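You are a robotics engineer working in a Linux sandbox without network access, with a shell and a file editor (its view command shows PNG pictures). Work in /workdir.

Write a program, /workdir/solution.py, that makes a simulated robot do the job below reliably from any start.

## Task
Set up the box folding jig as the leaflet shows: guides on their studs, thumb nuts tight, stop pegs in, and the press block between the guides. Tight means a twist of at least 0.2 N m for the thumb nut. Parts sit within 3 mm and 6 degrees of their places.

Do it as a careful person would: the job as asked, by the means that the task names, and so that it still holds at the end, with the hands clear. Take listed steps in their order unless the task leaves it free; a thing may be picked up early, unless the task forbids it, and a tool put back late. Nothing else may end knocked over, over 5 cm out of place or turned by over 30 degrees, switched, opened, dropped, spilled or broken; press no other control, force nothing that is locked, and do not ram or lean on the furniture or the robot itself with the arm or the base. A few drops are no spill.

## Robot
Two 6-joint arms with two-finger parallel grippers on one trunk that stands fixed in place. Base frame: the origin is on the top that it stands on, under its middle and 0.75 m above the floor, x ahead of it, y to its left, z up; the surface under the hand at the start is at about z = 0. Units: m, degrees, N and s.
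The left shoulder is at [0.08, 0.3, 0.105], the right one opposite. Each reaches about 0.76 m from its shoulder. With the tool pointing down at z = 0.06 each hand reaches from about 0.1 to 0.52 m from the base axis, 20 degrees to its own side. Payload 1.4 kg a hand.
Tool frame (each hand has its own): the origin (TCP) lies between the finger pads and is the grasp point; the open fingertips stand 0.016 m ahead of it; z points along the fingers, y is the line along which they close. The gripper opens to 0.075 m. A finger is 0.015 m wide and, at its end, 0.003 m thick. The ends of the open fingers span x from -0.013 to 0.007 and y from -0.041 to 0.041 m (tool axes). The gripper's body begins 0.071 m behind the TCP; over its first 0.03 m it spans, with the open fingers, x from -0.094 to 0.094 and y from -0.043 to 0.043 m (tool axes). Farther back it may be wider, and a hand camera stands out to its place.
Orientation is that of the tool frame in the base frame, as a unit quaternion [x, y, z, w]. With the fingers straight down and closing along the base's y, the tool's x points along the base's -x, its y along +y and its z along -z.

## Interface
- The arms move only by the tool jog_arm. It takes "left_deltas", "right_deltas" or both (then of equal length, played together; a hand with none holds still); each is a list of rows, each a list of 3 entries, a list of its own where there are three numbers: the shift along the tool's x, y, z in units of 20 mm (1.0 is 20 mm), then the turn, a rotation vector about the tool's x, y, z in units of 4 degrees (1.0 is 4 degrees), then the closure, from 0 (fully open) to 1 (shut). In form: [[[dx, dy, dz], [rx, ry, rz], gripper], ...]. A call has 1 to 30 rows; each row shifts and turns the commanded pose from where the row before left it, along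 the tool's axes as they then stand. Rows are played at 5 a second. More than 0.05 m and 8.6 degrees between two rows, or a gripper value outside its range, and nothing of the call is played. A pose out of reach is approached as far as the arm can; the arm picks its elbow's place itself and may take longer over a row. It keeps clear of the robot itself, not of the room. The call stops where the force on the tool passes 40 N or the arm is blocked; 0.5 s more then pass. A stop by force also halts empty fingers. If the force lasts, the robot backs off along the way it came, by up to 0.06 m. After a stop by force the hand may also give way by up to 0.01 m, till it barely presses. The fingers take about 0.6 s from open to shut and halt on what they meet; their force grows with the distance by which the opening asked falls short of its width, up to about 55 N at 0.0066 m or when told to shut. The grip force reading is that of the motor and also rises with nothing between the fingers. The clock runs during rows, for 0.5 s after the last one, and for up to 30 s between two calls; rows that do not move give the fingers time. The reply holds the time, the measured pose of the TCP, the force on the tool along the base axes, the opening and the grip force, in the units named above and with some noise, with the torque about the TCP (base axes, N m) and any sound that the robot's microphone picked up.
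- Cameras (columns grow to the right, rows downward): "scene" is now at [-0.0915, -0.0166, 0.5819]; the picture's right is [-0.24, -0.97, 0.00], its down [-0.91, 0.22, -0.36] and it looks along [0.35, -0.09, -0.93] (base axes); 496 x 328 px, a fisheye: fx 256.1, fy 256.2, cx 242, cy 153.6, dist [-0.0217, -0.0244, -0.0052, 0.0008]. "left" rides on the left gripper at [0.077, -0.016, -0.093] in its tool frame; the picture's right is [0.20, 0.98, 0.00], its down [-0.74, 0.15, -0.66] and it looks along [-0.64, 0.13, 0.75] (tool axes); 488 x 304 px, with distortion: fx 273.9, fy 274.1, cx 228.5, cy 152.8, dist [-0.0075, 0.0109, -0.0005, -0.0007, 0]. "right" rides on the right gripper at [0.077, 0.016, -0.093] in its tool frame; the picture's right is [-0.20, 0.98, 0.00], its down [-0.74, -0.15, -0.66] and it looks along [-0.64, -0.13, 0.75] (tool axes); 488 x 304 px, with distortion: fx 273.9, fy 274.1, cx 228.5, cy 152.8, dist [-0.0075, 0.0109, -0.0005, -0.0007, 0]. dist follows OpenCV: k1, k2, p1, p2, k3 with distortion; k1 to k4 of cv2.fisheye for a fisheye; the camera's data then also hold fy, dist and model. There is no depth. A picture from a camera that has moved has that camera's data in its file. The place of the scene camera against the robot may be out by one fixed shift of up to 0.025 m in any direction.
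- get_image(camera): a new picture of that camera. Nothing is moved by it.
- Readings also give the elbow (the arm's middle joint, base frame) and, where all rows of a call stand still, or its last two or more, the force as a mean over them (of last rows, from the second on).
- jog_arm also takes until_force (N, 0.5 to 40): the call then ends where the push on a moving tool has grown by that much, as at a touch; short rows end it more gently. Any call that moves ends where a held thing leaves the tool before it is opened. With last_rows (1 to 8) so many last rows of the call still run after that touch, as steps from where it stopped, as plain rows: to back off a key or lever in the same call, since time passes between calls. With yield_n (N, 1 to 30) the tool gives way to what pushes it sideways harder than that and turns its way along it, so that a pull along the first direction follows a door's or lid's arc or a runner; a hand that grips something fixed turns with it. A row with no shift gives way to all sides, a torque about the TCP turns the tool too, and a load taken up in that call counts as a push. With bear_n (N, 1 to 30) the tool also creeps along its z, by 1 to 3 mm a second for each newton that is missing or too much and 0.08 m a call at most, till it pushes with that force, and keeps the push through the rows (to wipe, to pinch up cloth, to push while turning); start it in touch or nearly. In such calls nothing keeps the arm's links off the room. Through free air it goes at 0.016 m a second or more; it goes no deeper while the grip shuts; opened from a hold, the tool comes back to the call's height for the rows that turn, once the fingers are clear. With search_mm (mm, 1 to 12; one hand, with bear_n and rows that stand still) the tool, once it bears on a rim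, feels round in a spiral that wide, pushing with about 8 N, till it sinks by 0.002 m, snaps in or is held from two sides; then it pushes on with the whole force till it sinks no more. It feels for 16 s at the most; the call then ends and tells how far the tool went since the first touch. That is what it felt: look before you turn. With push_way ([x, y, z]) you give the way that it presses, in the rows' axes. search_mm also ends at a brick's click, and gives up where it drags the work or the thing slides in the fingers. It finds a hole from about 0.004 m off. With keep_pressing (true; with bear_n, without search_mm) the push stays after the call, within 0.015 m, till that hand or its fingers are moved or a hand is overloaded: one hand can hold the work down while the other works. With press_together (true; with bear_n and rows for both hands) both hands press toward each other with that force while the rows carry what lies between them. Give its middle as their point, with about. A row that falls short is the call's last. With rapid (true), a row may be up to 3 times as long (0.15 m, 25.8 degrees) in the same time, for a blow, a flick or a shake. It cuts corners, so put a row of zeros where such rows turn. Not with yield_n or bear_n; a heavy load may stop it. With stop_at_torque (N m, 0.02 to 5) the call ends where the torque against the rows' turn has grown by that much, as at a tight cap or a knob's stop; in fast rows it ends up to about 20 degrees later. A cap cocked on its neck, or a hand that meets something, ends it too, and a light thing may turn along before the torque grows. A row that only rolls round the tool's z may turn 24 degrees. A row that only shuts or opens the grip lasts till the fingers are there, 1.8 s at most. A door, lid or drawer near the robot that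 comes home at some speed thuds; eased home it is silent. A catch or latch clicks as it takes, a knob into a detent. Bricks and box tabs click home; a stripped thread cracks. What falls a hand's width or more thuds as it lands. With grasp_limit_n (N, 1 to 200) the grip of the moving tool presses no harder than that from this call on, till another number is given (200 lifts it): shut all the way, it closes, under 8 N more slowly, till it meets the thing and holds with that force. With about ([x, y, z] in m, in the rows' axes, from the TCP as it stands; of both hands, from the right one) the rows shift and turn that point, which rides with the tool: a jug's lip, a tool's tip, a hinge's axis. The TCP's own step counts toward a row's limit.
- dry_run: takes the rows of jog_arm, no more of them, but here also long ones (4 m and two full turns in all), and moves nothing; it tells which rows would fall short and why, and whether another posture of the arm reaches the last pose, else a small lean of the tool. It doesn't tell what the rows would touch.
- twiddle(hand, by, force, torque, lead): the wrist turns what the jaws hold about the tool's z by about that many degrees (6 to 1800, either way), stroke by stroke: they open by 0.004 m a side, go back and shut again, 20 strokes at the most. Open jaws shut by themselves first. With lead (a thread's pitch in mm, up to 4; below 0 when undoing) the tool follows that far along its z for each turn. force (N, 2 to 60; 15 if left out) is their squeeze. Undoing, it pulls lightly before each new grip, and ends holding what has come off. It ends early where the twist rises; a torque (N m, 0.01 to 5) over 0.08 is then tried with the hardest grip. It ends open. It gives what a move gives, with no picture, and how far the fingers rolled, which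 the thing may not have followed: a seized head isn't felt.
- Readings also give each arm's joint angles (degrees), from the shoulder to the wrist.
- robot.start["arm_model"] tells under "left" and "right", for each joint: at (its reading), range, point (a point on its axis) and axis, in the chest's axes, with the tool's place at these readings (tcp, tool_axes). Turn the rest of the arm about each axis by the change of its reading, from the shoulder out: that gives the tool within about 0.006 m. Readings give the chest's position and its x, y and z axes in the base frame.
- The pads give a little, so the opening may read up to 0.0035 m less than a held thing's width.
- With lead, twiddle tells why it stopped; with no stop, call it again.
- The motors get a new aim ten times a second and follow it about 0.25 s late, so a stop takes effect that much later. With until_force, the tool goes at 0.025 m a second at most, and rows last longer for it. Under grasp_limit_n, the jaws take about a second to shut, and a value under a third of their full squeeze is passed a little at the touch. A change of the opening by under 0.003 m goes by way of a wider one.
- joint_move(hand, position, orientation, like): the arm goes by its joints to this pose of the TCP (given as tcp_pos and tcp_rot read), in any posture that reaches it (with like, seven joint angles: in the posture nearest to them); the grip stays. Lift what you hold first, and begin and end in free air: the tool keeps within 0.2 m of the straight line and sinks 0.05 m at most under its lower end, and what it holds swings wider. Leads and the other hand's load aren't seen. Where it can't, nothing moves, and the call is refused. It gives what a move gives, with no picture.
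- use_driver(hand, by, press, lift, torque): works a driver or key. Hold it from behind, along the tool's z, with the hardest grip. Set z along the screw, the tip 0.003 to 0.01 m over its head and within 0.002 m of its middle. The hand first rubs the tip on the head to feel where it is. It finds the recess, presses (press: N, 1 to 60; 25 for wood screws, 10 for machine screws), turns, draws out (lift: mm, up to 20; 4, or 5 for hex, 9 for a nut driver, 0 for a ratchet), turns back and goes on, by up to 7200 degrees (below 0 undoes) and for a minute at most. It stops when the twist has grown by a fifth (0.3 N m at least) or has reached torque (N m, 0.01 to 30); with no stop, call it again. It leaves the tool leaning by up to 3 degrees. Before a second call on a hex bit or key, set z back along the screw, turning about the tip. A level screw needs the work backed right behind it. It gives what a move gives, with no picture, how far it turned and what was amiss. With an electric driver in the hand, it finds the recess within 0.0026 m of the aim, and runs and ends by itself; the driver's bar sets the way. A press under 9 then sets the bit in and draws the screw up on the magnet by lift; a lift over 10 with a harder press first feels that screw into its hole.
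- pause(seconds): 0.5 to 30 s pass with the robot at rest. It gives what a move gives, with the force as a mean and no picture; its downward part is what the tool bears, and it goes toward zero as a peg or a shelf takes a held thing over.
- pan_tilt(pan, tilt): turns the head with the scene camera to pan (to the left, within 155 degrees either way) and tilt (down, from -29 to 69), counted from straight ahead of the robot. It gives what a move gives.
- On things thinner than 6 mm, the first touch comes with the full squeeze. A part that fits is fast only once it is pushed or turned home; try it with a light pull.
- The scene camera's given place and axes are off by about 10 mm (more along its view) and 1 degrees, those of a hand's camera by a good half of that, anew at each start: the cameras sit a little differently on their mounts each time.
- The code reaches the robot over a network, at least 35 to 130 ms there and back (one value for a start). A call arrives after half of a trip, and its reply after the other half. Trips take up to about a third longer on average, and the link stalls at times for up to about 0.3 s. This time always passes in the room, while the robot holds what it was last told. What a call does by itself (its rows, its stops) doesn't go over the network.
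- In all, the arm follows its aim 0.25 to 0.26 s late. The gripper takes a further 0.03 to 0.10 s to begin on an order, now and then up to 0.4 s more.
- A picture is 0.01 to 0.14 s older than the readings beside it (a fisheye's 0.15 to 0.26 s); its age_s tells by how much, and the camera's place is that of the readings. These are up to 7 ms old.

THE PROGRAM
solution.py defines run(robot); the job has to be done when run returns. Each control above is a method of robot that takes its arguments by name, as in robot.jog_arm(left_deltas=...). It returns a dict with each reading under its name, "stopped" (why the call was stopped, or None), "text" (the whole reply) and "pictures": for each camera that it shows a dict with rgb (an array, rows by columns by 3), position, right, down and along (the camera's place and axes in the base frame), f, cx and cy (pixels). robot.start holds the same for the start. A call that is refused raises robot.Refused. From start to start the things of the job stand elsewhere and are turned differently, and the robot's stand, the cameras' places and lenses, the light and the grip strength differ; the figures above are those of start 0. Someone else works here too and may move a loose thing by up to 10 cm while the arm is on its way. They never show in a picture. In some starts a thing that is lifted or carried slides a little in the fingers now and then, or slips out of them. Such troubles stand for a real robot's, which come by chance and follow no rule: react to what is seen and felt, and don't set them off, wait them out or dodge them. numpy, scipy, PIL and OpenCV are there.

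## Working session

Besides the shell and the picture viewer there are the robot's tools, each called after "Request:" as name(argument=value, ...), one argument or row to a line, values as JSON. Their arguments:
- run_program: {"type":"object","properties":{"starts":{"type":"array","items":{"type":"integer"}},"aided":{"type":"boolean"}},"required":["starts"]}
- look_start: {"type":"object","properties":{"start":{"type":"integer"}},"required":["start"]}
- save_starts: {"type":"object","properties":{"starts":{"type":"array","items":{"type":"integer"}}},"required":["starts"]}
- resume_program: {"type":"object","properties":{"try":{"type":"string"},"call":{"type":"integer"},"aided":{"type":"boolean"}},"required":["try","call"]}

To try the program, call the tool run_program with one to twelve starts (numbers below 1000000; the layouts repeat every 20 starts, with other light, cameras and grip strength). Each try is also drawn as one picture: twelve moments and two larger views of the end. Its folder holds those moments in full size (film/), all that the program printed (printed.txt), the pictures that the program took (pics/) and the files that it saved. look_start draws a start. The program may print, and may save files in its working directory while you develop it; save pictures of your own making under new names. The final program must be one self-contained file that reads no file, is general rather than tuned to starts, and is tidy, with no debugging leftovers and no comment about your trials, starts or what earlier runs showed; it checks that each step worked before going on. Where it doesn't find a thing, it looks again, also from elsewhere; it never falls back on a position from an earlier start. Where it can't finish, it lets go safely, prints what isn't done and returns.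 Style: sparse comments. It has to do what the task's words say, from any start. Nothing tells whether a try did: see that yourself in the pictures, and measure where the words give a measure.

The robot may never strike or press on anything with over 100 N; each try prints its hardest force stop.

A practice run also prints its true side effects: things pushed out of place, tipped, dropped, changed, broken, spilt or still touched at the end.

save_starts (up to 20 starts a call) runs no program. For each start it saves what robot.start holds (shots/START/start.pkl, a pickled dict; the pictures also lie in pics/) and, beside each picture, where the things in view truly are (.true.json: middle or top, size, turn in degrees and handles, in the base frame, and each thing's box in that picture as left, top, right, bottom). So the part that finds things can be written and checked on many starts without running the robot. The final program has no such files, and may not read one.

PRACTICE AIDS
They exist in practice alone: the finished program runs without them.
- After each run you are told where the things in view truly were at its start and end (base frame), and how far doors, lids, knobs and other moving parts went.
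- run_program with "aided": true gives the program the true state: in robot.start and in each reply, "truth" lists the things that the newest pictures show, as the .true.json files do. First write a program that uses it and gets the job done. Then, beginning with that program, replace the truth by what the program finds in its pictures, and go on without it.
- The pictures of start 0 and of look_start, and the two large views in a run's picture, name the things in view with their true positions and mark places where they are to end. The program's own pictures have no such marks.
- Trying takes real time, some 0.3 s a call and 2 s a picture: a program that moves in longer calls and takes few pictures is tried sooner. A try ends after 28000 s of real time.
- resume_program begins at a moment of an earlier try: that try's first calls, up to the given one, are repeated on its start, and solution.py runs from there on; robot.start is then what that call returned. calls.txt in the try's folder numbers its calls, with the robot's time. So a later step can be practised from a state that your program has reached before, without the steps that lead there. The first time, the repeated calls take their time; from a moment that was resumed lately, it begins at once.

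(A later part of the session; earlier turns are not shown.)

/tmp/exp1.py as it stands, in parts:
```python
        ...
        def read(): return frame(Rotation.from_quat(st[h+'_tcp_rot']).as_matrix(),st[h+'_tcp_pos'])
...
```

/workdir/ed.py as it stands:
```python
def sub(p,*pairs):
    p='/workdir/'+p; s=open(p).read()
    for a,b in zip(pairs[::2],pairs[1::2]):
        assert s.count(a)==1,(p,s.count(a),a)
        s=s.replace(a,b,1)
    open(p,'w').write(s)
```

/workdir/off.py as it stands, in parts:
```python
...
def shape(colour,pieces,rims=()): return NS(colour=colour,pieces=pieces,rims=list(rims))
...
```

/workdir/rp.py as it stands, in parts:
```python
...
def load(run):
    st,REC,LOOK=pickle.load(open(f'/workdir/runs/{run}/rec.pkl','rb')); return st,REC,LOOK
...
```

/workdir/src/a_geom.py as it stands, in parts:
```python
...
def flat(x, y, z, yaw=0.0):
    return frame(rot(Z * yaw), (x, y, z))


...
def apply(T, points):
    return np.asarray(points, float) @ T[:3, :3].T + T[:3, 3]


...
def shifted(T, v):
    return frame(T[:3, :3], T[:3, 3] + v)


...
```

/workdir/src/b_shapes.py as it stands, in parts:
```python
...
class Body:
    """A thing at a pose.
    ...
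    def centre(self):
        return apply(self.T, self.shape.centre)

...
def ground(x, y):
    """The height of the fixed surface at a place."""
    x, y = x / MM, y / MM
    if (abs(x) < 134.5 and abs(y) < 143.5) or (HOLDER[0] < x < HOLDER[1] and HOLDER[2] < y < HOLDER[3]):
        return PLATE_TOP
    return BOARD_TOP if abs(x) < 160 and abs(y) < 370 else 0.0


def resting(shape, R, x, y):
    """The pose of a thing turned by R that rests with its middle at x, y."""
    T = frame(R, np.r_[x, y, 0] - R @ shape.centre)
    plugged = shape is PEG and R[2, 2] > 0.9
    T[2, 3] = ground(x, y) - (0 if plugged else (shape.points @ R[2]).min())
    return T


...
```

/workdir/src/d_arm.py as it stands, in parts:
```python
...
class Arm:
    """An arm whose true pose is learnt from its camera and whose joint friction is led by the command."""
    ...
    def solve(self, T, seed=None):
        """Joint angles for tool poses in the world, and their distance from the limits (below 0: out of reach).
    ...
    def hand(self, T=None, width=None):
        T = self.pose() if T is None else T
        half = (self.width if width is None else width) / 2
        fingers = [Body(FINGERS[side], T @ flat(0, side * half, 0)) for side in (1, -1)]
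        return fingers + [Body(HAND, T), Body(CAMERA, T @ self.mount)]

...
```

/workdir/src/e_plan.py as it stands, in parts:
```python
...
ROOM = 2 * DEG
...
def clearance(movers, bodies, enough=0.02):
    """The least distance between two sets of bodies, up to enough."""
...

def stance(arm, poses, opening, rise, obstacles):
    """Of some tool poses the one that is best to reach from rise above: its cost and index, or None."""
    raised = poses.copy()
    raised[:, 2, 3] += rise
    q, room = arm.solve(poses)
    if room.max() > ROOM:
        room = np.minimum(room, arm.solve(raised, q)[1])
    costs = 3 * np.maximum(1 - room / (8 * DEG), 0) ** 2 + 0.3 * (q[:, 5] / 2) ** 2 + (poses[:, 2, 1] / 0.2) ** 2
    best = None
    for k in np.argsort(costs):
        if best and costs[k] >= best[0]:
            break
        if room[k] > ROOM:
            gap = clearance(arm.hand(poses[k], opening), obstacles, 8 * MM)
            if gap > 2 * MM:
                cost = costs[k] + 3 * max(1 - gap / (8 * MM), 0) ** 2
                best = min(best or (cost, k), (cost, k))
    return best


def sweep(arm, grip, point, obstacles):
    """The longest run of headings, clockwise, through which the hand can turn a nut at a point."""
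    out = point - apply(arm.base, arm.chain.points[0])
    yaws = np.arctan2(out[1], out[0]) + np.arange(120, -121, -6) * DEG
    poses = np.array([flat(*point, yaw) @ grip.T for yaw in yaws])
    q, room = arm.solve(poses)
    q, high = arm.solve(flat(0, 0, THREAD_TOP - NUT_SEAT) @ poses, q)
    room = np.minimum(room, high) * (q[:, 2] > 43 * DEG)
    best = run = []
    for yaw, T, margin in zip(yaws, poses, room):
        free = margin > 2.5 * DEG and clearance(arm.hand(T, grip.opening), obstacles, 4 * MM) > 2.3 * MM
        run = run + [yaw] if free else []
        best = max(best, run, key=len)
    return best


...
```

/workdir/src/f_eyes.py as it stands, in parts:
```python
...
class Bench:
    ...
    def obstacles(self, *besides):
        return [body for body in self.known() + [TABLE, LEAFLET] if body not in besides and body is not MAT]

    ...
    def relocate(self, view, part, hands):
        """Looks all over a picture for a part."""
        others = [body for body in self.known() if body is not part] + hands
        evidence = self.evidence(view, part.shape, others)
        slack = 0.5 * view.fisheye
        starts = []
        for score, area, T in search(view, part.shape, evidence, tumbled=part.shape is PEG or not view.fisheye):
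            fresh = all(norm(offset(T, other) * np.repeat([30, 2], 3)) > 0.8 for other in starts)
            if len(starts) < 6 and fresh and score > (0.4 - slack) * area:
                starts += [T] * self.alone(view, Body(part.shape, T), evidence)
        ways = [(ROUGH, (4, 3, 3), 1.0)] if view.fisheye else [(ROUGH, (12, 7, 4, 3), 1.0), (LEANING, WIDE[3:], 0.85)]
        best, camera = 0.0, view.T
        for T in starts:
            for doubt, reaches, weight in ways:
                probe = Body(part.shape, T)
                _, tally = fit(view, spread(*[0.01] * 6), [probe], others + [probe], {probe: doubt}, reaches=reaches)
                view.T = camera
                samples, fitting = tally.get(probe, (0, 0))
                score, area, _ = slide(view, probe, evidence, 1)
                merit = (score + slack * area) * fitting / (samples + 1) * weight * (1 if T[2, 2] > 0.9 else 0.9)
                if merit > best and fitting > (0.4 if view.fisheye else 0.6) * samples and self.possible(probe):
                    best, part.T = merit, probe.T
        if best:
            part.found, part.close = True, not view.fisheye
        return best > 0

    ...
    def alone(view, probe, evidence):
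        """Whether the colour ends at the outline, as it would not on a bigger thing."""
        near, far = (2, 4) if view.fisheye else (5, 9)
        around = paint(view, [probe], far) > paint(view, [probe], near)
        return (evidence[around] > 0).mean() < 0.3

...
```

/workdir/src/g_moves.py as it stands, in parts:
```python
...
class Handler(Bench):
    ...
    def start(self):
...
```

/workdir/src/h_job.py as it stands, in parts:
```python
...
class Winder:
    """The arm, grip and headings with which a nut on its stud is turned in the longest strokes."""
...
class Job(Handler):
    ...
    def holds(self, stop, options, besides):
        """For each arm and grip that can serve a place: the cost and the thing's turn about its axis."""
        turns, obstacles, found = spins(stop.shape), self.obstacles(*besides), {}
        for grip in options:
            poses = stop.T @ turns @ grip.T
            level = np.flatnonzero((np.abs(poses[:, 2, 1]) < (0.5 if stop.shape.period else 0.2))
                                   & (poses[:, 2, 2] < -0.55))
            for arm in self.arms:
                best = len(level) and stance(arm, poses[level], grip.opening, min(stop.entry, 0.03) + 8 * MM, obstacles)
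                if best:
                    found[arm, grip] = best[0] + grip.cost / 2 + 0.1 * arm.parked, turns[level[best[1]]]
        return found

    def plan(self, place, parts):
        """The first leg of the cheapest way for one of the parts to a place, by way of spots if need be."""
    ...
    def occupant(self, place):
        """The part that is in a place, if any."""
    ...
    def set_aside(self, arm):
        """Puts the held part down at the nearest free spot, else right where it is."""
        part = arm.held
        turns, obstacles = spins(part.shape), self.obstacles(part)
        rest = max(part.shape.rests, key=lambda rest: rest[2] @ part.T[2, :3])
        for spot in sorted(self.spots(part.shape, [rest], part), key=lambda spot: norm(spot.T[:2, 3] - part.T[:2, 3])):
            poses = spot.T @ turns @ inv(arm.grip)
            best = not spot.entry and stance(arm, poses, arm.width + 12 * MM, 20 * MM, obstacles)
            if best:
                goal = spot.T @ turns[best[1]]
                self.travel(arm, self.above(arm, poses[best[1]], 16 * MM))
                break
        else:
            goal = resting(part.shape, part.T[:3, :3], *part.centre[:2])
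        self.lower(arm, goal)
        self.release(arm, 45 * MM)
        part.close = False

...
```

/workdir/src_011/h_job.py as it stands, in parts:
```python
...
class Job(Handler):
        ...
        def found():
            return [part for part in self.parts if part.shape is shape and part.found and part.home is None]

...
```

```bash
cd /workdir; python - <<'E'
from ed import sub
sub('src/f_eyes.py','''            if len(starts) < 6 and fresh and score > (0.4 - slack) * area:
                starts += [T] * self.alone(view, Body(part.shape, T), evidence)
''','''            likely = len(starts) < 6 and fresh and score > (0.4 - slack) * area
            if likely and self.alone(view, Body(part.shape, T), evidence):
                starts.append(T)
''')
E
export OMP_NUM_THREADS=1 OPENBLAS_NUM_THREADS=1; (python fake.py 12 > /tmp/o12 2>&1 &  python fake.py 16 > /tmp/o16 2>&1; wait); cat /tmp/o12 /tmp/o16; grep -h "plan\|TROUBLE\|END\|sweep\|FAIL" /tmp/fk12/log.txt /tmp/fk16/log.txt | cut -c1-150
```

```text
The jig is set up.
blue guide [-114.5    0.    20. ] 180 1.0
blue guide [114.5   0.   20. ] 0 1.0
yellow guide [  0.  123.5  20. ] 90 1.0
yellow guide [   0.  -123.5   20. ] -90 1.0
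stop peg [-96. 105.  20.] 134 1.0
stop peg [  96. -105.   20.] 14 1.0
wooden press block [ 0.8  0.8 20. ] 180 1.0
thumb nut [-114.5    0.    28. ] 47 1.0
thumb nut [   0.  -123.5   28. ] 30 0.994
thumb nut [114.5   0.   28. ] -86 0.974
thumb nut [  0.  123.5  28. ] 22 0.999
Stopped: no way to take the stop peg to its place
Not done: far right stop peg, press block
blue guide [-114.5    0.    20. ] -180 1.0
blue guide [114.5   0.   20. ] 0 1.0
yellow guide [  0.  123.5  20. ] 90 1.0
yellow guide [   0.  -123.5   20. ] -90 1.0
stop peg [  97.6 -105.7   40.6] 42 -0.501
stop peg [-96. 105.  20.] 44 1.0
wooden press block [  70. -260.    8.] -180 1.0
thumb nut [114.5   0.   28. ] 110 1.0
thumb nut [ -0.  129.9  28. ] -4 1.0
thumb nut [-114.5    0.    28. ] -112 0.989
thumb nut [   0.  -123.5   28. ] -91 0.999
[8 8s r3] plan near guide 1.915 left near guide [-114.5    0.    20. ] 0.07438
[15 19s r6] plan near guide 1.719 left near guide [-114.5    0.    20. ] 0.07438
[18 23s r7] plan near guide 1.721 left near guide [-114.5    0.    20. ] 0.07438
[32 41s r11] plan far guide 2.062 left far guide [114.5   0.   20. ] 0.2975
[35 47s r12] plan far guide 2.064 left far guide [114.5   0.   20. ] 0.2975
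[50 68s r15] plan left guide 1.744 left left guide [  0.  123.5  20. ] 0.07438
[64 88s r18] plan right guide 2.166 left right guide [   0.  -123.5   20. ] 0.2975
[78 109s r23] plan far thumb nut 0.9415 right far thumb nut [114.5   0.   34. ] 0.2975
[86 123s r27] plan far thumb nut 1.506 right far thumb nut [114.5   0.   34. ] 0.6694
[89 128s r30] plan far thumb nut 1.554 right far thumb nut [114.5   0.   34. ] 0.6694
[102 144s r33] sweep right 1.397 [ 91.06 -16.94]
[283 446s r51] plan left thumb nut 1.632 right left thumb nut [  0.  123.5  34. ] 1.19
[286 450s r54] plan left thumb nut 1.632 right left thumb nut [  0.  123.5  34. ] 1.19
[300 469s r58] sweep left 0.405 [  81.1 -140.9]
[372 608s r65] plan near thumb nut 0.4991 right near thumb nut [-114.5    0.    34. ] 0.07438
[389 631s r70] sweep right 0.405 [173.42 -48.58]
[484 794s r78] plan right thumb nut 0.2947 right right thumb nut [   0.  -123.5   34. ] 0.07438
[497 810s r83] sweep right 0.405 [146.2 -75.8]
[568 945s r93] plan near left stop peg 0.2652 right near left stop peg [-96. 105.  20.] 0
[571 948s r95] plan near left stop peg 0.2629 right near left stop peg [-96. 105.  20.] 0.07438
[584 965s r99] plan far right stop peg 0.07503 right far right stop peg [  96. -105.   20.] 0.07438
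[599 987s r104] plan press block 0.5198 right press block [ 0.  0. 20.] 0.2975
[622 1016s r116] END real 116 cpu 110
[8 9s r3] plan near guide 1.953 left near guide [-114.5    0.    20. ] 0.07438
[15 19s r5] plan near guide 1.742 left near guide [-114.5    0.    20. ] 0.2975
[18 23s r6] plan near guide 1.74 left near guide [-114.5    0.    20. ] 0.2975
[32 42s r10] plan far guide 1.759 left far guide [114.5   0.   20. ] 0.07438
[35 47s r10] plan far guide 1.76 left far guide [114.5   0.   20. ] 0.07438
[50 68s r14] plan left guide 1.617 left left guide [  0.  123.5  20. ] 0.07438
[65 88s r17] plan right guide 1.82 left right guide [   0.  -123.5   20. ] 0.07438
[80 110s r23] plan far thumb nut 0.7062 left far thumb nut [114.5   0.   34. ] 0.07438
[83 116s r25] plan far thumb nut 0.7203 left far thumb nut [114.5   0.   34. ] 0.07438
[99 139s r29] sweep left 0.405 [  53.65 -114.35]
[210 345s r41] plan left thumb nut 1.628 left left thumb nut [  0.  123.5  34. ] 1.19
[223 362s r44] sweep left 0.405 [  86.4 -129.6]
[298 501s r55] plan near thumb nut 0.5326 right near thumb nut [-114.5    0.    34. ] 0.07438
[306 514s r59] plan near thumb nut 0.3964 right near thumb nut [-114.5    0.    34. ] 0.07438
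[319 532s r64] sweep right 0.405 [177.38 -44.62]
[414 694s r73] plan right thumb nut 0.3628 right right thumb nut [   0.  -123.5   34. ] 0.07438
[427 711s r77] sweep right 0.405 [152.84 -69.16]
[497 846s r88] plan near left stop peg 0.6708 right near left stop peg [-96. 105.  20.] 0.6694
[511 865s r121] plan far right stop peg 11.1 right spot [ -45.  -278.5   16. ] 0.6694
[514 869s r146] plan far right stop peg 11.15 right spot [ -45.  -278.5   16. ] 0.6694
[525 885s r173] plan far right stop peg 5.403 right far right stop peg [  96. -105.   20.] 3.306
[538 901s r178] TROUBLE the stop peg does not sit in the fingers as it should
[542 909s r179] plan far right stop peg 0.2995 right far right stop peg [  96. -105.   20.] 0.2975
[547 915s r201] plan far right stop peg 12.09 left spot [-128.13  171.87   16.  ] 0.6694
[552 925s r219] plan far right stop peg 12.42 left spot [-128.13  171.87   16.  ] 0.6694
[557 934s r236] plan far right stop peg 12.44 left spot [-128.13  171.87   16.  ] 0.6694
[562 943s r254] plan far right stop peg 12.33 left spot [-128.13  171.87   16.  ] 0.6694
[567 953s r272] plan far right stop peg 12.18 left spot [-128.13  171.87   16.  ] 0.6694
[572 962s r289] plan far right stop peg 12.38 right spot [-108.5 -175.    16. ] 0.6694
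[575 966s r309] plan far right stop peg 11.09 right spot [ -45.  -301.5   16. ] 0.6694
[581 973s r332] TROUBLE no way to take the stop peg to its place
[585 977s r352] TROUBLE no way to take the stop peg to its place
[589 981s r373] TROUBLE no way to take the stop peg to its place
[593 985s r395] TROUBLE no way to take the stop peg to its place
[597 989s r416] TROUBLE no way to take the stop peg to its place
[601 993s r433] TROUBLE no way to take the stop peg to its place
[603 998s r433] END real 433 cpu 425
```

```bash
cd /workdir; sed -n '/^\[102 /,/^\[135 /p' /tmp/fk12/log.txt | cut -c1-170; sed -n '/^\[525 /,/^\[553 /p' /tmp/fk16/log.txt | cut -c1-200
```

```text
[102 144s r32]   look right [ 0.   -0.03  0.02 -0.01 -0.01  0.02] mat 55/62 board 0/20 blue 104/104 yellow 75/75 nut 77/77 LOST thumb nut
[102 144s r32] put far thumb nut True [-0.01 -0.11  0.3  -1.23  0.22  0.74]
[102 144s r33] sweep right 1.397 [ 91.06 -16.94]
[105 149s r34]   look right [-0.01  0.04  0.01  0.01 -0.11  0.01] mat 41/42 board 66/120 blue 110/115 yellow 99/99 nut 56/70 LOST thumb nut
[105 149s r34] nut True 33.76 34 None
[106 151s r34] round [-1.69  0.4  -0.29]
[107 151s r34]   look right [-0.24  0.58 -0.56  0.08 -0.01  0.03] mat 47/47 board 35/84 blue 144/152 yellow 82/82 nut 56/68 LOST thumb nut
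[107 151s r34] nut True 33.48 34 None
[107 151s r34] round [-1.41  0.17 -1.05]
[108 154s r34] turned 107.8 5.8 [0 0 0] [0.   0.   0.07] 0.02361
[109 157s r34] round [ 0.08 -0.07  2.05]
[109 157s r34] round [ 0.08 -0.07  2.05]
[110 160s r34] turned 107.9 5.501 [0 0 0] [0.   0.   0.07] 0.02356
[111 163s r34] round [-0.87 -0.53 -0.45]
[112 163s r35]   look right [-0.24  0.47 -0.47 -0.03 -0.01 -0.  ] mat 49/50 board 34/82 blue 139/151 yellow 85/85 nut 58/69 LOST thumb nut
[112 163s r35] nut True 33.29 33.5 None
[112 163s r35] round [-0.66 -0.77 -1.09]
[113 166s r35] turned 107.7 5.201 [0 0 0] [0.   0.   0.07] 0.02354
[114 169s r35] round [0.43 0.41 0.14]
[114 169s r35] round [0.43 0.41 0.14]
[115 171s r35] turned 108 4.901 [0 0 0] [0.   0.   0.07] 0.02383
[116 174s r35] round [0.3  0.11 0.06]
[117 174s r35]   look right [-0.14  0.28 -0.53  0.12 -0.    0.05] mat 46/46 board 34/83 blue 146/152 yellow 85/85 nut 52/67 LOST thumb nut
[117 174s r35] nut True 32.39 32.9 None
[117 174s r35] round [ 0.32 -0.03 -0.54]
[118 177s r36] turned 107.9 4.602 [0 0 0] [0.   0.   0.07] 0.02365
[119 180s r36] round [-0.86 -0.13 -0.67]
[119 180s r36] round [-0.86 -0.13 -0.67]
[120 183s r36] turned 107.9 4.302 [0 0 0] [0.   0.   0.07] 0.02515
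[121 186s r36] round [0.54 0.58 0.41]
[122 186s r36]   look right [ 0.03 -0.2   0.13 -0.02 -0.1  -0.06] mat 46/47 board 36/83 blue 140/168 yellow 75/75 LOST thumb nut
[122 186s r36] nut False 32.3 32.3 None
[122 186s r36] round [0.41 0.61 0.61]
[123 189s r36] turned 108 4.002 [0 0 0] [0.   0.   0.07] 0.02485
[124 192s r36] round [ 0.13 -0.32  0.82]
[124 192s r36] round [ 0.13 -0.32  0.82]
[125 195s r36] turned 107.7 3.703 [0 0 0] [0 0 0] 0.0235
[126 198s r36] round [-1.34 -0.5  -0.63]
[127 198s r37]   look right [-0.13  0.39 -0.36  0.    0.    0.02] mat 50/50 board 36/84 blue 137/149 yellow 85/85 LOST thumb nut
[127 198s r37] nut False 31.7 31.7 None
[127 198s r37] round [-1.14 -0.62 -1.13]
[128 200s r37] turned 108 3.403 [0 0 0] [0.   0.   0.07] 0.02166
[129 203s r37] round [0.04 0.55 1.4 ]
[129 203s r37] round [0.04 0.55 1.4 ]
[130 206s r37] turned 108 3.103 [0 0 0] [0.   0.   0.07] 0.02401
[131 209s r37] round [-1.15 -0.5  -1.92]
[132 209s r38]   look right [-0.13  0.22 -0.21  0.01 -0.04 -0.01] mat 49/49 board 33/80 blue 138/148 yellow 85/85 LOST thumb nut
[132 209s r38] nut False 31.1 31.1 None
[132 209s r38] round [-1.04 -0.62 -2.2 ]
[133 212s r38] turned 108 2.803 [0 0 0] [0.   0.   0.07] 0.02312
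[134 215s r38] round [1.52 0.58 0.35]
[134 215s r38] round [1.52 0.58 0.35]
[135 218s r38] turned 107.8 2.504 [0 0 0] [0.   0.   0.07] 0.02485
[525 885s r150]   look right [-0.13  0.1  -0.06 -0.01 -0.04 -0.  ] board 87/87 holder 29/29 block 87/87 peg 38/54
[525 885s r150] put spot True [ 2.64 -0.52 -0.31  1.01 -0.39 -0.85]
[525 885s r173] plan far right stop peg 5.403 right far right stop peg [  96. -105.   20.] 3.306
[528 888s r173]   look right [-0.01  0.06  0.07 -0.04 -0.02 -0.01] board 99/103 holder 14/14 block 87/87 peg 37/45
[530 890s r174]   look right [ 0.03 -0.02  0.07  0.01 -0.02  0.01] board 106/106 holder 26/26 block 98/98 peg 30/50
[532 892s r175]   look right [ 0.01  0.03 -0.03 -0.    0.   -0.01] board 55/55 holder 29/29 block 93/93 peg 37/60
[532 892s r175] at part [-0.28 -2.13 -0.01 -0.02 -0.04 -0.14] True
[533 895s r175] width 0.01402 rose 0.02291
[535 899s r176]   look right [-0.19 -0.04  0.06 -0.07 -0.01 -0.06] mat 62/63 board 0/23 blue 86/90 yellow 36/36 nut 23/23 peg 20/35
[537 901s r177]   look right [-0.   -0.17  0.13  0.   -0.03 -0.05] mat 45/46 board 0/11 blue 47/47 yellow 59/59 nut 27/33 peg 17/34?
[538 901s r178]   look right [-0.03 -0.03  0.03 -0.01 -0.02 -0.01] mat 45/46 board 0/11 blue 47/47 yellow 59/59 nut 27/33 peg 16/34?
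[538 901s r178] TROUBLE the stop peg does not sit in the fingers as it should
[540 905s r178] seat [ 2.17  1.31  7.22  0.86 -1.37 -0.08] [0 0 0]
[541 906s r178] seat [ 1.51  0.92  7.11  0.95 -1.6  -0.08] [0 0 0]
[542 909s r179] plan far right stop peg 0.2995 right far right stop peg [  96. -105.   20.] 0.2975
[545 912s r180]   look right [ 0.15  0.04  0.04 -0.01  0.01 -0.05] mat 78/79 board 0/102 plate 11/11 blue 94/94 yellow 23/23 block 53/53 LOST stop peg
[547 915s r180] survey [('press ', [70.0, -260.0]), ('stop p', [111.0, -102.0])]
[547 915s r201] plan far right stop peg 12.09 left spot [-128.13  171.87   16.  ] 0.6694
[550 920s r201]   look left [ 0.01 -0.09  0.04  0.    0.01 -0.02] mat 75/77 board 0/82 plate 12/12 blue 107/107 yellow 58/58 block 34/35 LOST stop peg
[552 925s r202] survey [('press ', [69.0, -259.0]), ('stop p', [111.0, -102.0])]
[552 925s r219] plan far right stop peg 12.42 left spot [-128.13  171.87   16.  ] 0.6694
[555 930s r220]   look left [ 0.1   0.   -0.05 -0.02  0.01  0.01] mat 76/79 board 0/82 plate 12/12 blue 107/108 yellow 57/57 block 35/35 LOST stop peg
[557 934s r221] survey [('press ', [70.0, -260.0]), ('stop p', [111.0, -103.0])]
[557 934s r236] plan far right stop peg 12.44 left spot [-128.13  171.87   16.  ] 0.6694
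[560 939s r237]   look left [ 0.03 -0.01 -0.04  0.01  0.03 -0.02] mat 75/78 board 0/82 plate 12/12 blue 103/104 yellow 58/58 block 37/37 LOST stop peg
[562 943s r238] survey [('press ', [70.0, -260.0]), ('stop p', [111.0, -102.0])]
[562 943s r254] plan far right stop peg 12.33 left spot [-128.13  171.87   16.  ] 0.6694
[565 948s r255]   look left [-0.01  0.02  0.09  0.05  0.01 -0.03] mat 78/80 board 0/83 plate 11/11 blue 106/106 yellow 57/57 block 33/33 LOST stop peg
[567 953s r256] survey [('press ', [70.0, -260.0]), ('stop p', [112.0, -102.0])]
[567 953s r272] plan far right stop peg 12.18 left spot [-128.13  171.87   16.  ] 0.6694
[570 958s r273]   look left [ 0.08  0.   -0.06  0.05  0.01 -0.04] mat 75/78 board 0/81 plate 12/12 blue 105/107 yellow 58/58 block 35/36 LOST stop peg
[572 962s r274] survey [('press ', [70.0, -260.0]), ('stop p', [114.0, -92.0])]
[572 962s r289] plan far right stop peg 12.38 right spot [-108.5 -175.    16. ] 0.6694
[575 966s r290]   look right [-0.03 -0.07  0.06  0.04 -0.01  0.05] mat 81/81 board 54/233 plate 12/12 blue 41/49 yellow 88/88 nut 27/43 peg 24/40
[575 966s r309] plan far right stop peg 11.09 right spot [ -45.  -301.5   16. ] 0.6694
[578 970s r310]   look right [-0.08  0.08  0.08  0.01  0.   -0.01] board 0/36 plate 15/15 blue 82/83 block 58/58 nut 36/39 peg 50/50
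[581 973s r331]   look right [-0.01 -0.01  0.03  0.03  0.04 -0.04] mat 80/80 board 0/96 plate 12/12 blue 100/101 block 50/50 peg 34/34
[581 973s r332] TROUBLE no way to take the stop peg to its place
[585 977s r352]   look right [ 0.04  0.05  0.04 -0.03 -0.01  0.04] mat 80/80 board 0/98 plate 12/12 blue 100/101 block 49/49 peg 33/33
[585 977s r352] TROUBLE no way to take the stop peg to its place
[589 981s r373]   look right [ 0.04  0.04 -0.03  0.02 -0.01 -0.03] mat 79/80 board 0/99 plate 12/12 blue 98/98 block 49/49 peg 32/33
[589 981s r373] TROUBLE no way to take the stop peg to its place
[593 985s r395]   look right [ 0.03  0.01 -0.03  0.   -0.01  0.  ] mat 81/82 board 0/99 plate 12/12 blue 98/98 block 50/50 peg 33/33
[593 985s r395] TROUBLE no way to take the stop peg to its place
[597 989s r416]   look right [-0.05 -0.03  0.05  0.02  0.01  0.01] mat 81/81 board 0/98 plate 12/12 blue 98/98 yellow 21/21 block 52/52 peg 33/33
[597 989s r416] TROUBLE no way to take the stop peg to its place
[601 993s r433]   look right [ 0.01 -0.04 -0.    0.01 -0.03  0.01] mat 81/82 board 0/99 plate 12/12 blue 96/96 yellow 20/20 block 51/52 peg 33/33
[601 993s r433] TROUBLE no way to take the stop peg to its place
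[603 998s r433] END real 433 cpu 425
```

```bash
cd /workdir; python - <<'E'
from ed import sub
s=open('src/e_plan.py').read()
a=s.index("def stance("); b=s.index("def sweep(")
s=s[:a]+'''def strain(arm, poses, rise):
    """What it costs the arm to come down by rise to each of some tool poses; inf where it cannot."""
    q, room = arm.solve(poses)
    ok = room > ROOM
    if ok.any():
        room[ok] = np.minimum(room[ok], arm.solve(flat(0, 0, rise) @ poses[ok], q[ok])[1])
    costs = 3 * np.maximum(1 - room / (8 * DEG), 0) ** 2 + 0.3 * (q[:, 5] / 2) ** 2 + (poses[:, 2, 1] / 0.2) ** 2
    return np.where(room > ROOM, costs, np.inf)


def stance(arm, poses, costs, opening, obstacles):
    """Of some tool poses the one that is best to reach and has room for the hand: its cost and index, or None."""
    best = None
    for k in np.argsort(costs):
        if costs[k] >= (best[0] if best else np.inf):
            break
        gap = clearance(arm.hand(poses[k], opening), obstacles, 8 * MM)
        if gap > 2 * MM:
            cost = costs[k] + 3 * max(1 - gap / (8 * MM), 0) ** 2
            best = min(best or (cost, k), (cost, k))
    return best


'''+s[b:]
open('src/e_plan.py','w').write(s)
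s=open('src/h_job.py').read()
a=s.index("        for grip in options:\n            poses = stop.T"); b=s.index("        return found\n")
s=s[:a]+'''        poses = np.array([stop.T @ turns @ grip.T for grip in options])
        level = (np.abs(poses[..., 2, 1]) < (0.5 if stop.shape.period else 0.2)) & (poses[..., 2, 2] < -0.55)
        for arm in self.arms if level.any() else ():
            costs = np.full(level.shape, np.inf)
            costs[level] = strain(arm, poses[level], min(stop.entry, 0.03) + 8 * MM)
            for grip, its_poses, its_costs in zip(options, poses, costs):
                best = stance(arm, its_poses, its_costs, grip.opening, obstacles)
                if best:
                    found[arm, grip] = best[0] + grip.cost / 2 + 0.1 * arm.parked, turns[best[1]]
'''+s[b:]
open('src/h_job.py','w').write(s)
sub('src/h_job.py',"stance(arm, poses, arm.width + 12 * MM, 20 * MM, obstacles)","stance(arm, poses, strain(arm, poses, 20 * MM), arm.width + 12 * MM, obstacles)")
E
cat > feas.py <<'E'
"""Offline: can the planner serve random tumbled parts?"""
from harness import *
import h_job
h_job.log=lambda *a:None
d=pickle.load(open('/workdir/shots/7/start.pkl','rb'))
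def world(P,upto):
    j=Job(None); j.arms=[Arm(None,s,d,flat(-P[0],-P[1],0)) for s in('left','right')]
    free=list(j.parts)
    for pl in PLACES[:upto]:
        p=next(p for p in free if p.shape is pl.shape); free.remove(p); p.T=pl.T if p.shape is not NUT else shifted(pl.T,-Z*0.006); p.home=p.T; p.place=pl; p.found=True
    at={GUIDES['blue']:[(68,211),(68,308)],GUIDES['yellow']:[(-57,209),(-57,312)],NUT:[(-48,y) for y in(-187,-239,-291,-343)],PEG:list(HOLDER_HOLES),BLOCK:[(70,-260)]}
    for p in free:
        x,y=at[p.shape].pop(); p.T=resting(p.shape,rot(Z*np.pi),x*MM,y*MM); p.found=True
    return j,free
if __name__=='__main__':
    rng=np.random.default_rng(int(sys.argv[2])); kind=sys.argv[1]
    if kind=='plain':
        for P in ((.365,.055),(.315,.105),(.365,.005),(.365,.105),(.315,.005),(.375,-.005)):
            out=[]
            for k,pl in enumerate(PLACES):
                j,free=world(P,k); w=j.plan(pl,[p for p in free if p.shape is pl.shape])
                out.append('NONE' if not w else w[1].side[0]+'%.0f'%(22*w[2].cost**.5)+('' if w[4] is pl else '*'))
                if pl.shape is NUT:
                    j,free=world(P,k+1); n=j.occupant(pl); W=Winder(j.arms,n,j.obstacles(n)); out[-1]+='/%s%.0f:%d'%(W.arm.side[0],22*W.grip.cost**.5,6*(len(W.yaws)-1))
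            print(P,*out)
        sys.exit()
    for t in range(int(sys.argv[3])):
        P=[(.365,.055),(.365,.055),(.365,.055),(.315,.105),(.365,.005)][rng.integers(5)]
        k={'peg':rng.integers(8,10),'side':rng.integers(4,8),'flip':rng.integers(4,8),'nut':rng.integers(4,8),'guide':rng.integers(0,4)}[kind]
        j,free=world(P,k); pl=PLACES[k]; p=next(p for p in free if p.shape is pl.shape)
        rest=p.shape.rests[{'peg':1,'side':1,'flip':2,'nut':0,'guide':0}[kind]]
        while True:
            x,y=rng.uniform(-.15,.15),rng.uniform(-.3,.14)+0.15*(kind=='guide'); yaw=rng.uniform(0,360); p.T=resting(p.shape,rot(Z*yaw*DEG)@rest,x,y)
            if np.ptp([ground(*q[:2]) for q in apply(p.T,p.shape.points)])==0 and clearance([p],[b for b in j.obstacles(p) if b not in(BOARD,PLATE,TABLE)])>0: break
        t0=time.time(); w=j.plan(pl,[p])
        print(P,pl.name,'at %.0f %.0f yaw %.0f gap %.0f'%(x*1000,y*1000,yaw,1000*clearance([p],[b for b in j.obstacles(p) if b not in(BOARD,TABLE) and (b is not PLATE or p.centre[2]<0.025)])),'NONE' if not w else (w[1].side,w[4].name,round(w[2].cost,1)),'%.1fs'%(time.time()-t0),flush=True)
E
export OMP_NUM_THREADS=1 OPENBLAS_NUM_THREADS=1; (python feas.py plain 0 > /tmp/o1 2>&1;  python feas.py side 0 12 >> /tmp/o1 2>&1 ) & python feas.py peg 0 24 > /tmp/o2 2>&1; wait; cat /tmp/o1 /tmp/o2
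```

```text
(0.365, 0.055) l6 l6 l6 l6 l12/l20:156 l24/l14:216 r6/l14:216 r6/r14:216 l12 r6 r18
(0.315, 0.105) l12 l6 l12 l6 l0/l14:216 l6/l14:216 r6/l14:216 r6/l14:216 l6 r0 r24
(0.365, 0.005) l6 l18 l6 l18 l24/l26:120 r24/l14:216 r6/l14:216 r6/r14:216 r6 r6 r12
(0.365, 0.105) l12 l6 l6 l6 l6/l14:192 l12/l14:216 r6/l14:216 r6/l14:216 l6 r12 r30
(0.315, 0.005) l6 l6 l6 l12 r6/l14:180 r18/l14:216 r6/l14:216 r6/r14:216 r6 r0 r6
(0.375, -0.005) l6 l18 l6 l18 r24/r26:108 r24/l14:216 r6/l14:216 r6/r14:216 r6 r6 r12
(0.365, 0.005) near thumb nut at 32 21 yaw 196 gap 17 ('right', 'near thumb nut', 2.7) 0.5s
(0.365, 0.055) left thumb nut at -97 80 yaw 195 gap 20 ('left', 'left thumb nut', 2.7) 0.4s
(0.365, 0.055) left thumb nut at 57 -129 yaw 49 gap 18 ('right', 'spot', 0.0) 16.2s
(0.365, 0.055) right thumb nut at -43 -49 yaw 116 gap 14 ('right', 'spot', 0.0) 20.5s
(0.315, 0.105) near thumb nut at -78 86 yaw 21 gap 20 ('left', 'spot', 0.0) 19.3s
(0.315, 0.105) near thumb nut at -29 -213 yaw 33 gap 19 ('left', 'near thumb nut', 2.7) 0.7s
(0.315, 0.105) right thumb nut at -90 115 yaw 131 gap 20 ('left', 'right thumb nut', 3.3) 0.5s
(0.315, 0.105) near thumb nut at -22 -27 yaw 358 gap 20 ('left', 'spot', 0.0) 22.4s
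(0.315, 0.105) far thumb nut at -26 23 yaw 256 gap 20 ('left', 'spot', 0.0) 17.7s
(0.365, 0.005) far thumb nut at -105 128 yaw 320 gap 20 ('left', 'spot', 0.0) 17.1s
(0.365, 0.055) far thumb nut at 91 106 yaw 96 gap 20 ('left', 'far thumb nut', 2.7) 0.3s
(0.365, 0.055) near thumb nut at 77 -74 yaw 334 gap 20 ('left', 'spot', 0.7) 18.8s
(0.365, 0.005) far right stop peg at 32 21 yaw 196 gap 10 ('right', 'spot', 0.7) 15.6s
(0.365, 0.055) far right stop peg at -97 80 yaw 195 gap 8 ('left', 'spot', 4.7) 13.9s
(0.365, 0.055) near left stop peg at 66 -69 yaw 112 gap 17 ('right', 'spot', 0.7) 12.4s
(0.365, 0.055) near left stop peg at -43 -49 yaw 116 gap 6 ('left', 'spot', 0.0) 12.1s
(0.315, 0.105) far right stop peg at -78 86 yaw 21 gap 8 ('left', 'spot', 4.7) 13.1s
(0.315, 0.105) near left stop peg at -29 -213 yaw 33 gap 17 ('right', 'spot', 0.7) 14.7s
(0.315, 0.105) far right stop peg at -22 -27 yaw 358 gap 19 ('left', 'spot', 0.7) 15.6s
(0.315, 0.105) far right stop peg at -26 23 yaw 256 gap 20 ('left', 'spot', 0.0) 17.4s
(0.365, 0.005) far right stop peg at 109 132 yaw 345 gap 20 ('left', 'spot', 0.7) 14.6s
(0.365, 0.055) near left stop peg at 97 -89 yaw 84 gap 20 ('right', 'spot', 0.7) 15.5s
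(0.365, 0.005) far right stop peg at 77 -74 yaw 334 gap 20 ('right', 'spot', 0.0) 14.4s
(0.365, 0.055) near left stop peg at -47 -111 yaw 348 gap 5 ('right', 'spot', 0.7) 13.8s
(0.365, 0.055) far right stop peg at -64 -42 yaw 199 gap 4 ('right', 'spot', 4.7) 13.9s
(0.315, 0.105) far right stop peg at 97 -117 yaw 299 gap 20 ('right', 'spot', 0.7) 14.9s
(0.365, 0.055) near left stop peg at -57 -181 yaw 311 gap 20 ('right', 'spot', 0.7) 13.2s
(0.315, 0.105) far right stop peg at 114 57 yaw 240 gap 7 ('left', 'spot', 0.0) 14.1s
(0.365, 0.055) far right stop peg at 23 -35 yaw 346 gap 16 ('right', 'spot', 0.7) 12.1s
(0.365, 0.055) near left stop peg at -97 -129 yaw 23 gap 20 ('left', 'spot', 0.7) 11.3s
(0.315, 0.105) far right stop peg at 112 -92 yaw 329 gap 20 ('right', 'spot', 0.0) 10.5s
(0.365, 0.055) far right stop peg at 40 -82 yaw 59 gap 6 NONE 11.3s
(0.365, 0.055) far right stop peg at 92 -85 yaw 356 gap 20 ('right', 'spot', 0.7) 12.2s
(0.365, 0.055) near left stop peg at 47 102 yaw 23 gap 6 ('left', 'spot', 0.0) 11.6s
(0.365, 0.055) far right stop peg at -53 51 yaw 81 gap 3 ('right', 'spot', 0.7) 12.1s
(0.365, 0.055) near left stop peg at 73 75 yaw 50 gap 20 ('left', 'spot', 0.0) 10.7s
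```

```bash
cd /workdir && ls -la . src && wc -l src/*.py harness.py solution.py && cat solution.py && cat harness.py
```

```text
.:
total 180
drwxr-xr-x  9 agent agent  4096 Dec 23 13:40 .
drwxr-xr-x 22 root  root   4096 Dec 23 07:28 ..
drwxr-xr-x  2 agent agent  4096 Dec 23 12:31 __pycache__
-rw-r--r--  1 agent agent   479 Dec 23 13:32 a_.py
-rw-r--r--  1 agent agent   495 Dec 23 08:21 an1.py
-rw-r--r--  1 agent agent  1983 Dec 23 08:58 an2.py
-rw-r--r--  1 agent agent 33153 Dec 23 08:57 ba.pkl
-rw-r--r--  1 agent agent  5454 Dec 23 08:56 ba.py
-rw-r--r--  1 agent agent  2924 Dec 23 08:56 ba2.py
-rw-r--r--  1 agent agent  2470 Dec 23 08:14 dev0.py
-rw-r--r--  1 agent agent   199 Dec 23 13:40 ed.py
-rw-r--r--  1 agent agent  7548 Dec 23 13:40 fake.py
-rw-r--r--  1 agent agent  2621 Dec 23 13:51 feas.py
-rw-r--r--  1 agent agent  8010 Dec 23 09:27 fing.pkl
-rw-r--r--  1 agent agent  5006 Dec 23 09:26 fing.py
-rw-r--r--  1 agent agent  6218 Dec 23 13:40 harness.py
-rw-r--r--  1 agent agent  2399 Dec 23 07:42 kin.py
-rw-r--r--  1 agent agent   780 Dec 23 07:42 mont.py
-rw-r--r--  1 agent agent   865 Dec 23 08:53 off.py
drwxr-xr-x  2 agent agent  4096 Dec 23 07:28 pics
-rw-r--r--  1 agent agent  1017 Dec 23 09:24 plot.py
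-rw-r--r--  1 agent agent  2146 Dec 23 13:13 rp.py
drwxr-xr-x 26 agent agent  4096 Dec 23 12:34 runs
drwxr-xr-x 22 agent agent  4096 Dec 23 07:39 shots
-rw-r--r--  1 agent agent    93 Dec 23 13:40 solution.py
drwxr-xr-x  3 agent agent  4096 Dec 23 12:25 src
drwxr-xr-x  3 agent agent  4096 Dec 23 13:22 src_011
drwxr-xr-x  3 agent agent  4096 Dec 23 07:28 start0
-rw-r--r--  1 agent agent   679 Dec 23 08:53 t1.py
-rw-r--r--  1 agent agent   749 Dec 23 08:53 t2.py
-rw-r--r--  1 agent agent  1712 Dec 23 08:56 t3.py
-rw-r--r--  1 agent agent   810 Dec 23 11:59 tv.py

src:
total 100
drwxr-xr-x 3 agent agent  4096 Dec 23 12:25 .
drwxr-xr-x 9 agent agent  4096 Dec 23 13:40 ..
drwxr-xr-x 2 agent agent  4096 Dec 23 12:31 __pycache__
-rw-r--r-- 1 agent agent  4079 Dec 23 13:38 a_geom.py
-rw-r--r-- 1 agent agent  7657 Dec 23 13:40 b_shapes.py
-rw-r--r-- 1 agent agent 16352 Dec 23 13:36 c_vision.py
-rw-r--r-- 1 agent agent 11698 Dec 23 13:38 d_arm.py
-rw-r--r-- 1 agent agent  5456 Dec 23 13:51 e_plan.py
-rw-r--r-- 1 agent agent 11913 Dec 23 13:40 f_eyes.py
-rw-r--r-- 1 agent agent 11905 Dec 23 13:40 g_moves.py
-rw-r--r-- 1 agent agent 14355 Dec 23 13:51 h_job.py
  141 src/a_geom.py
  152 src/b_shapes.py
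  327 src/c_vision.py
  229 src/d_arm.py
  120 src/e_plan.py
  229 src/f_eyes.py
  259 src/g_moves.py
  311 src/h_job.py
  114 harness.py
    3 solution.py
 1885 total
import sys; sys.path.insert(0,'/workdir')
from harness import *
def run(robot): whole(robot)
"""Development wrapper: logs, overlays and snapshots."""
import sys, pickle, time, os, traceback
sys.path.insert(0,'/workdir/src')
import h_job
from h_job import *
np.set_printoptions(suppress=True,linewidth=220,precision=2)
S=type('S',(),dict(n=0,t=0.,pics=0,REC=[],truth=None,save=True))
T0=time.time()
def fmt(a):
    if isinstance(a,np.ndarray) and a.shape==(6,) and np.abs(a[:3]).max()<0.2: return str(a*np.repeat([1000,57.3],3))
    if isinstance(a,(float,np.floating)): return '%.4g'%a
    return str(a)
def log(*a):
    with open('log.txt','a') as f: print('[%d %.0fs r%.0f]'%(S.n,S.t,time.time()-T0),*map(fmt,a),file=f)
for m in list(sys.modules.values()):
    if getattr(m,'__file__',None) and '/workdir/src' in m.__file__: m.log=log
class Proxy:
    def __init__(s,r): s.r=r; s.start=r.start; s.Refused=r.Refused
    def __getattr__(s,name):
        def f(**k):
            S.n+=1
            out=getattr(s.r,name)(**k); S.t=out.get('time_s',S.t); S.REC.append((name,k,out))
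            if out.get('truth'): S.truth=out['truth']
            extra=[l for l in out.get('text','').split('\n') if l.strip() and not l.startswith(('time_s','left_','right_','chest','head pan','left joints','right joints'))]
            if name!='get_image' and (extra or out.get('stopped')): log('TEXT',name,out.get('stopped'),extra)
            return out
        return f
def overlay(job,view,bodies,tag):
    raw=[o for n,k,o in S.REC if n=='get_image'][-1]['pictures']; raw=list(raw.values())[0]['rgb']
    im=cv2.resize(np.ascontiguousarray(raw[:,:,::-1]),None,fx=1.5,fy=1.5,interpolation=cv2.INTER_CUBIC)
    bodies=[b for b in bodies if sees(view,b)]
    for b in bodies:
        for p in visible_outline(view,b,bodies,3.0)[1]: cv2.circle(im,tuple(np.round(((p+0.5)*1.5-0.5)*16).astype(int)),7,(255,0,255),-1,cv2.LINE_AA,4)
    cv2.putText(im,'%d %s'%(S.n,tag),(4,18),0,0.6,(255,0,255),2)
    cv2.imwrite('v%04d.jpg'%S.n,im,[1,90])
_look=Bench.look; _survey=Bench.survey
def look(s,arm,*a,**k):
    before=arm.pose(); pk=pickle.dumps(state(s)); k2={x:(s.parts.index(y) if x=='sought' and y else y) for x,y in k.items()}; r=None
    try: _look(s,arm,*a,**k)
    except Lost as e: log('look FAILED'); r=e
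    S.LOOK.append((S.n,arm.side,pk,tuple({s.parts.index(p):c for p,c in x.items()} if isinstance(x,dict) else x for x in a),k2,arm.q.copy(),s.view.T.copy()))
    log('  look',arm.side,offset(arm.pose(),before),' '.join('%s %d/%d%s'%(b.name.replace(' guide','').replace('thumb ','').replace('press ','').replace('stop ',''),t[1],t[0],'?'*(b in s.parts and not b.seen)) for b,t in s.tally.items() if t[0]>5),*['LOST '+p.name for p in s.parts if not p.found])
    if S.save: overlay(s,s.view,s.known()+arm.hand()[:2],arm.side)
    if r: raise r
def survey(s,*a,**k):
    v=_survey(s,*a,**k); log('survey',[(p.name[:6],np.round(p.centre[:2]*1000).tolist()) if p.found else 'LOST '+p.name for p in s.parts if p.home is None])
    if S.save: overlay(s,v,s.known(),'scene')
    return v
S.LOOK=[]
Bench.look=look; Bench.survey=survey
def state(job):
    return dict(n=S.n,scene=job.scene_base,parts=[{k:(PLACES.index(v) if k=='place' and v else v) for k,v in p.__dict__.items() if k!='shape'} for p in job.parts],
        arms=[{k:(job.parts.index(v) if k=='held' and v else v) for k,v in a.__dict__.items() if k!='call'} for a in job.arms],
        more={k:v for k,v in job.__dict__.items() if k not in('robot','arms','parts','view','tally','scene_base')})
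def restore(job,st):
    job.scene_base=st['scene']; S.n=st['n']; job.arms=[]; job.__dict__.update(st['more'])
    for p,d in zip(job.parts,st['parts']):
        p.__dict__.update(d)
        if p.place is not None: p.place=PLACES[p.place]
    for d in st['arms']:
        a=Arm.__new__(Arm); a.__dict__.update(d); a.call=job.call
        if a.held is not None: a.held=job.parts[a.held]
        job.arms.append(a)
def snap(job,tag):
    pickle.dump(state(job),open('snap_%04d.pkl'%S.n,'wb')); log('SNAP',tag)
def dev(robot,body,resume=None):
    job=Job(Proxy(robot)); t=time.time()
    try:
        if resume: restore(job,pickle.load(open(resume,'rb')))
        body(job)
    except Exception: log(traceback.format_exc()); print(traceback.format_exc()[-300:])
    log('END real %.0f cpu %.0f'%(time.time()-t,time.process_time()))
    pickle.dump((dict(robot.start),S.REC,S.LOOK),open('rec.pkl','wb'))

def truth(name):
    P=[x for x in S.truth or [] if x['name']=='jig plate']
    if P: S.P=np.array(P[0]['centre'])*[1,1,0]
    return [(np.round((np.array(x['centre'])-getattr(S,'P',0))*1000,1).tolist(),x['yaw'],x['tilt']) for x in S.truth or [] if name in x['name']]

def _truth(job,part):
    t=truth(part.name.split()[-1]); return min(t,key=lambda x:norm(np.array(x[0])-part.centre*1000)) if t else None
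Job.truth=_truth
_complete=Job.complete
def complete(j,place):
    d=j.done(place); _complete(j,place)
    if not d: snap(j,place.name)
Job.complete=complete
def whole(robot,resume=None):
    def body(j):
        h_job.Job=lambda r:j
        h_job.run(j.robot)
    dev(robot,body,resume)
def force_drops(robot,chance=1.0,shapes=None):
    rng=np.random.default_rng(int(robot.start['pictures']['scene']['rgb'].sum())); _put=Handler.put; had=set()
    def put(s,arm,place,turn):
        if place in PLACES and place not in had and (shapes is None or place.shape in shapes):
            had.add(place)
            if rng.random()<chance:
                path=route(arm,s.above(arm,place.T@turn@inv(arm.grip),place.entry+16*MM),arm.width,s.obstacles(arm.held))
                k=max(int(len(path)*rng.uniform(0.2,1.0)),2); play=arm.play; w=arm.closure_for(arm.width+0.012); part=arm.held
                def p2(aims,closures,**o):
                    m=min(5,len(aims)-1); play(aims,list(closures[:-m])+[w]*m,**o)
                arm.play=p2
                try: arm.follow(path[:k])
                finally: del arm.play
                arm.held=None; s.rise(arm,0.03); arm.jaws(0.0); arm.held=part; part.T=arm.pose()@arm.grip
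                log('DROPPED',part.name,k,len(path),s.truth(part))
                raise Slip('forced')
        return _put(s,arm,place,turn)
    Handler.put=put
def no_tightening():
    def t(j,nut): nut.tight=True
    Job.tighten=t
```

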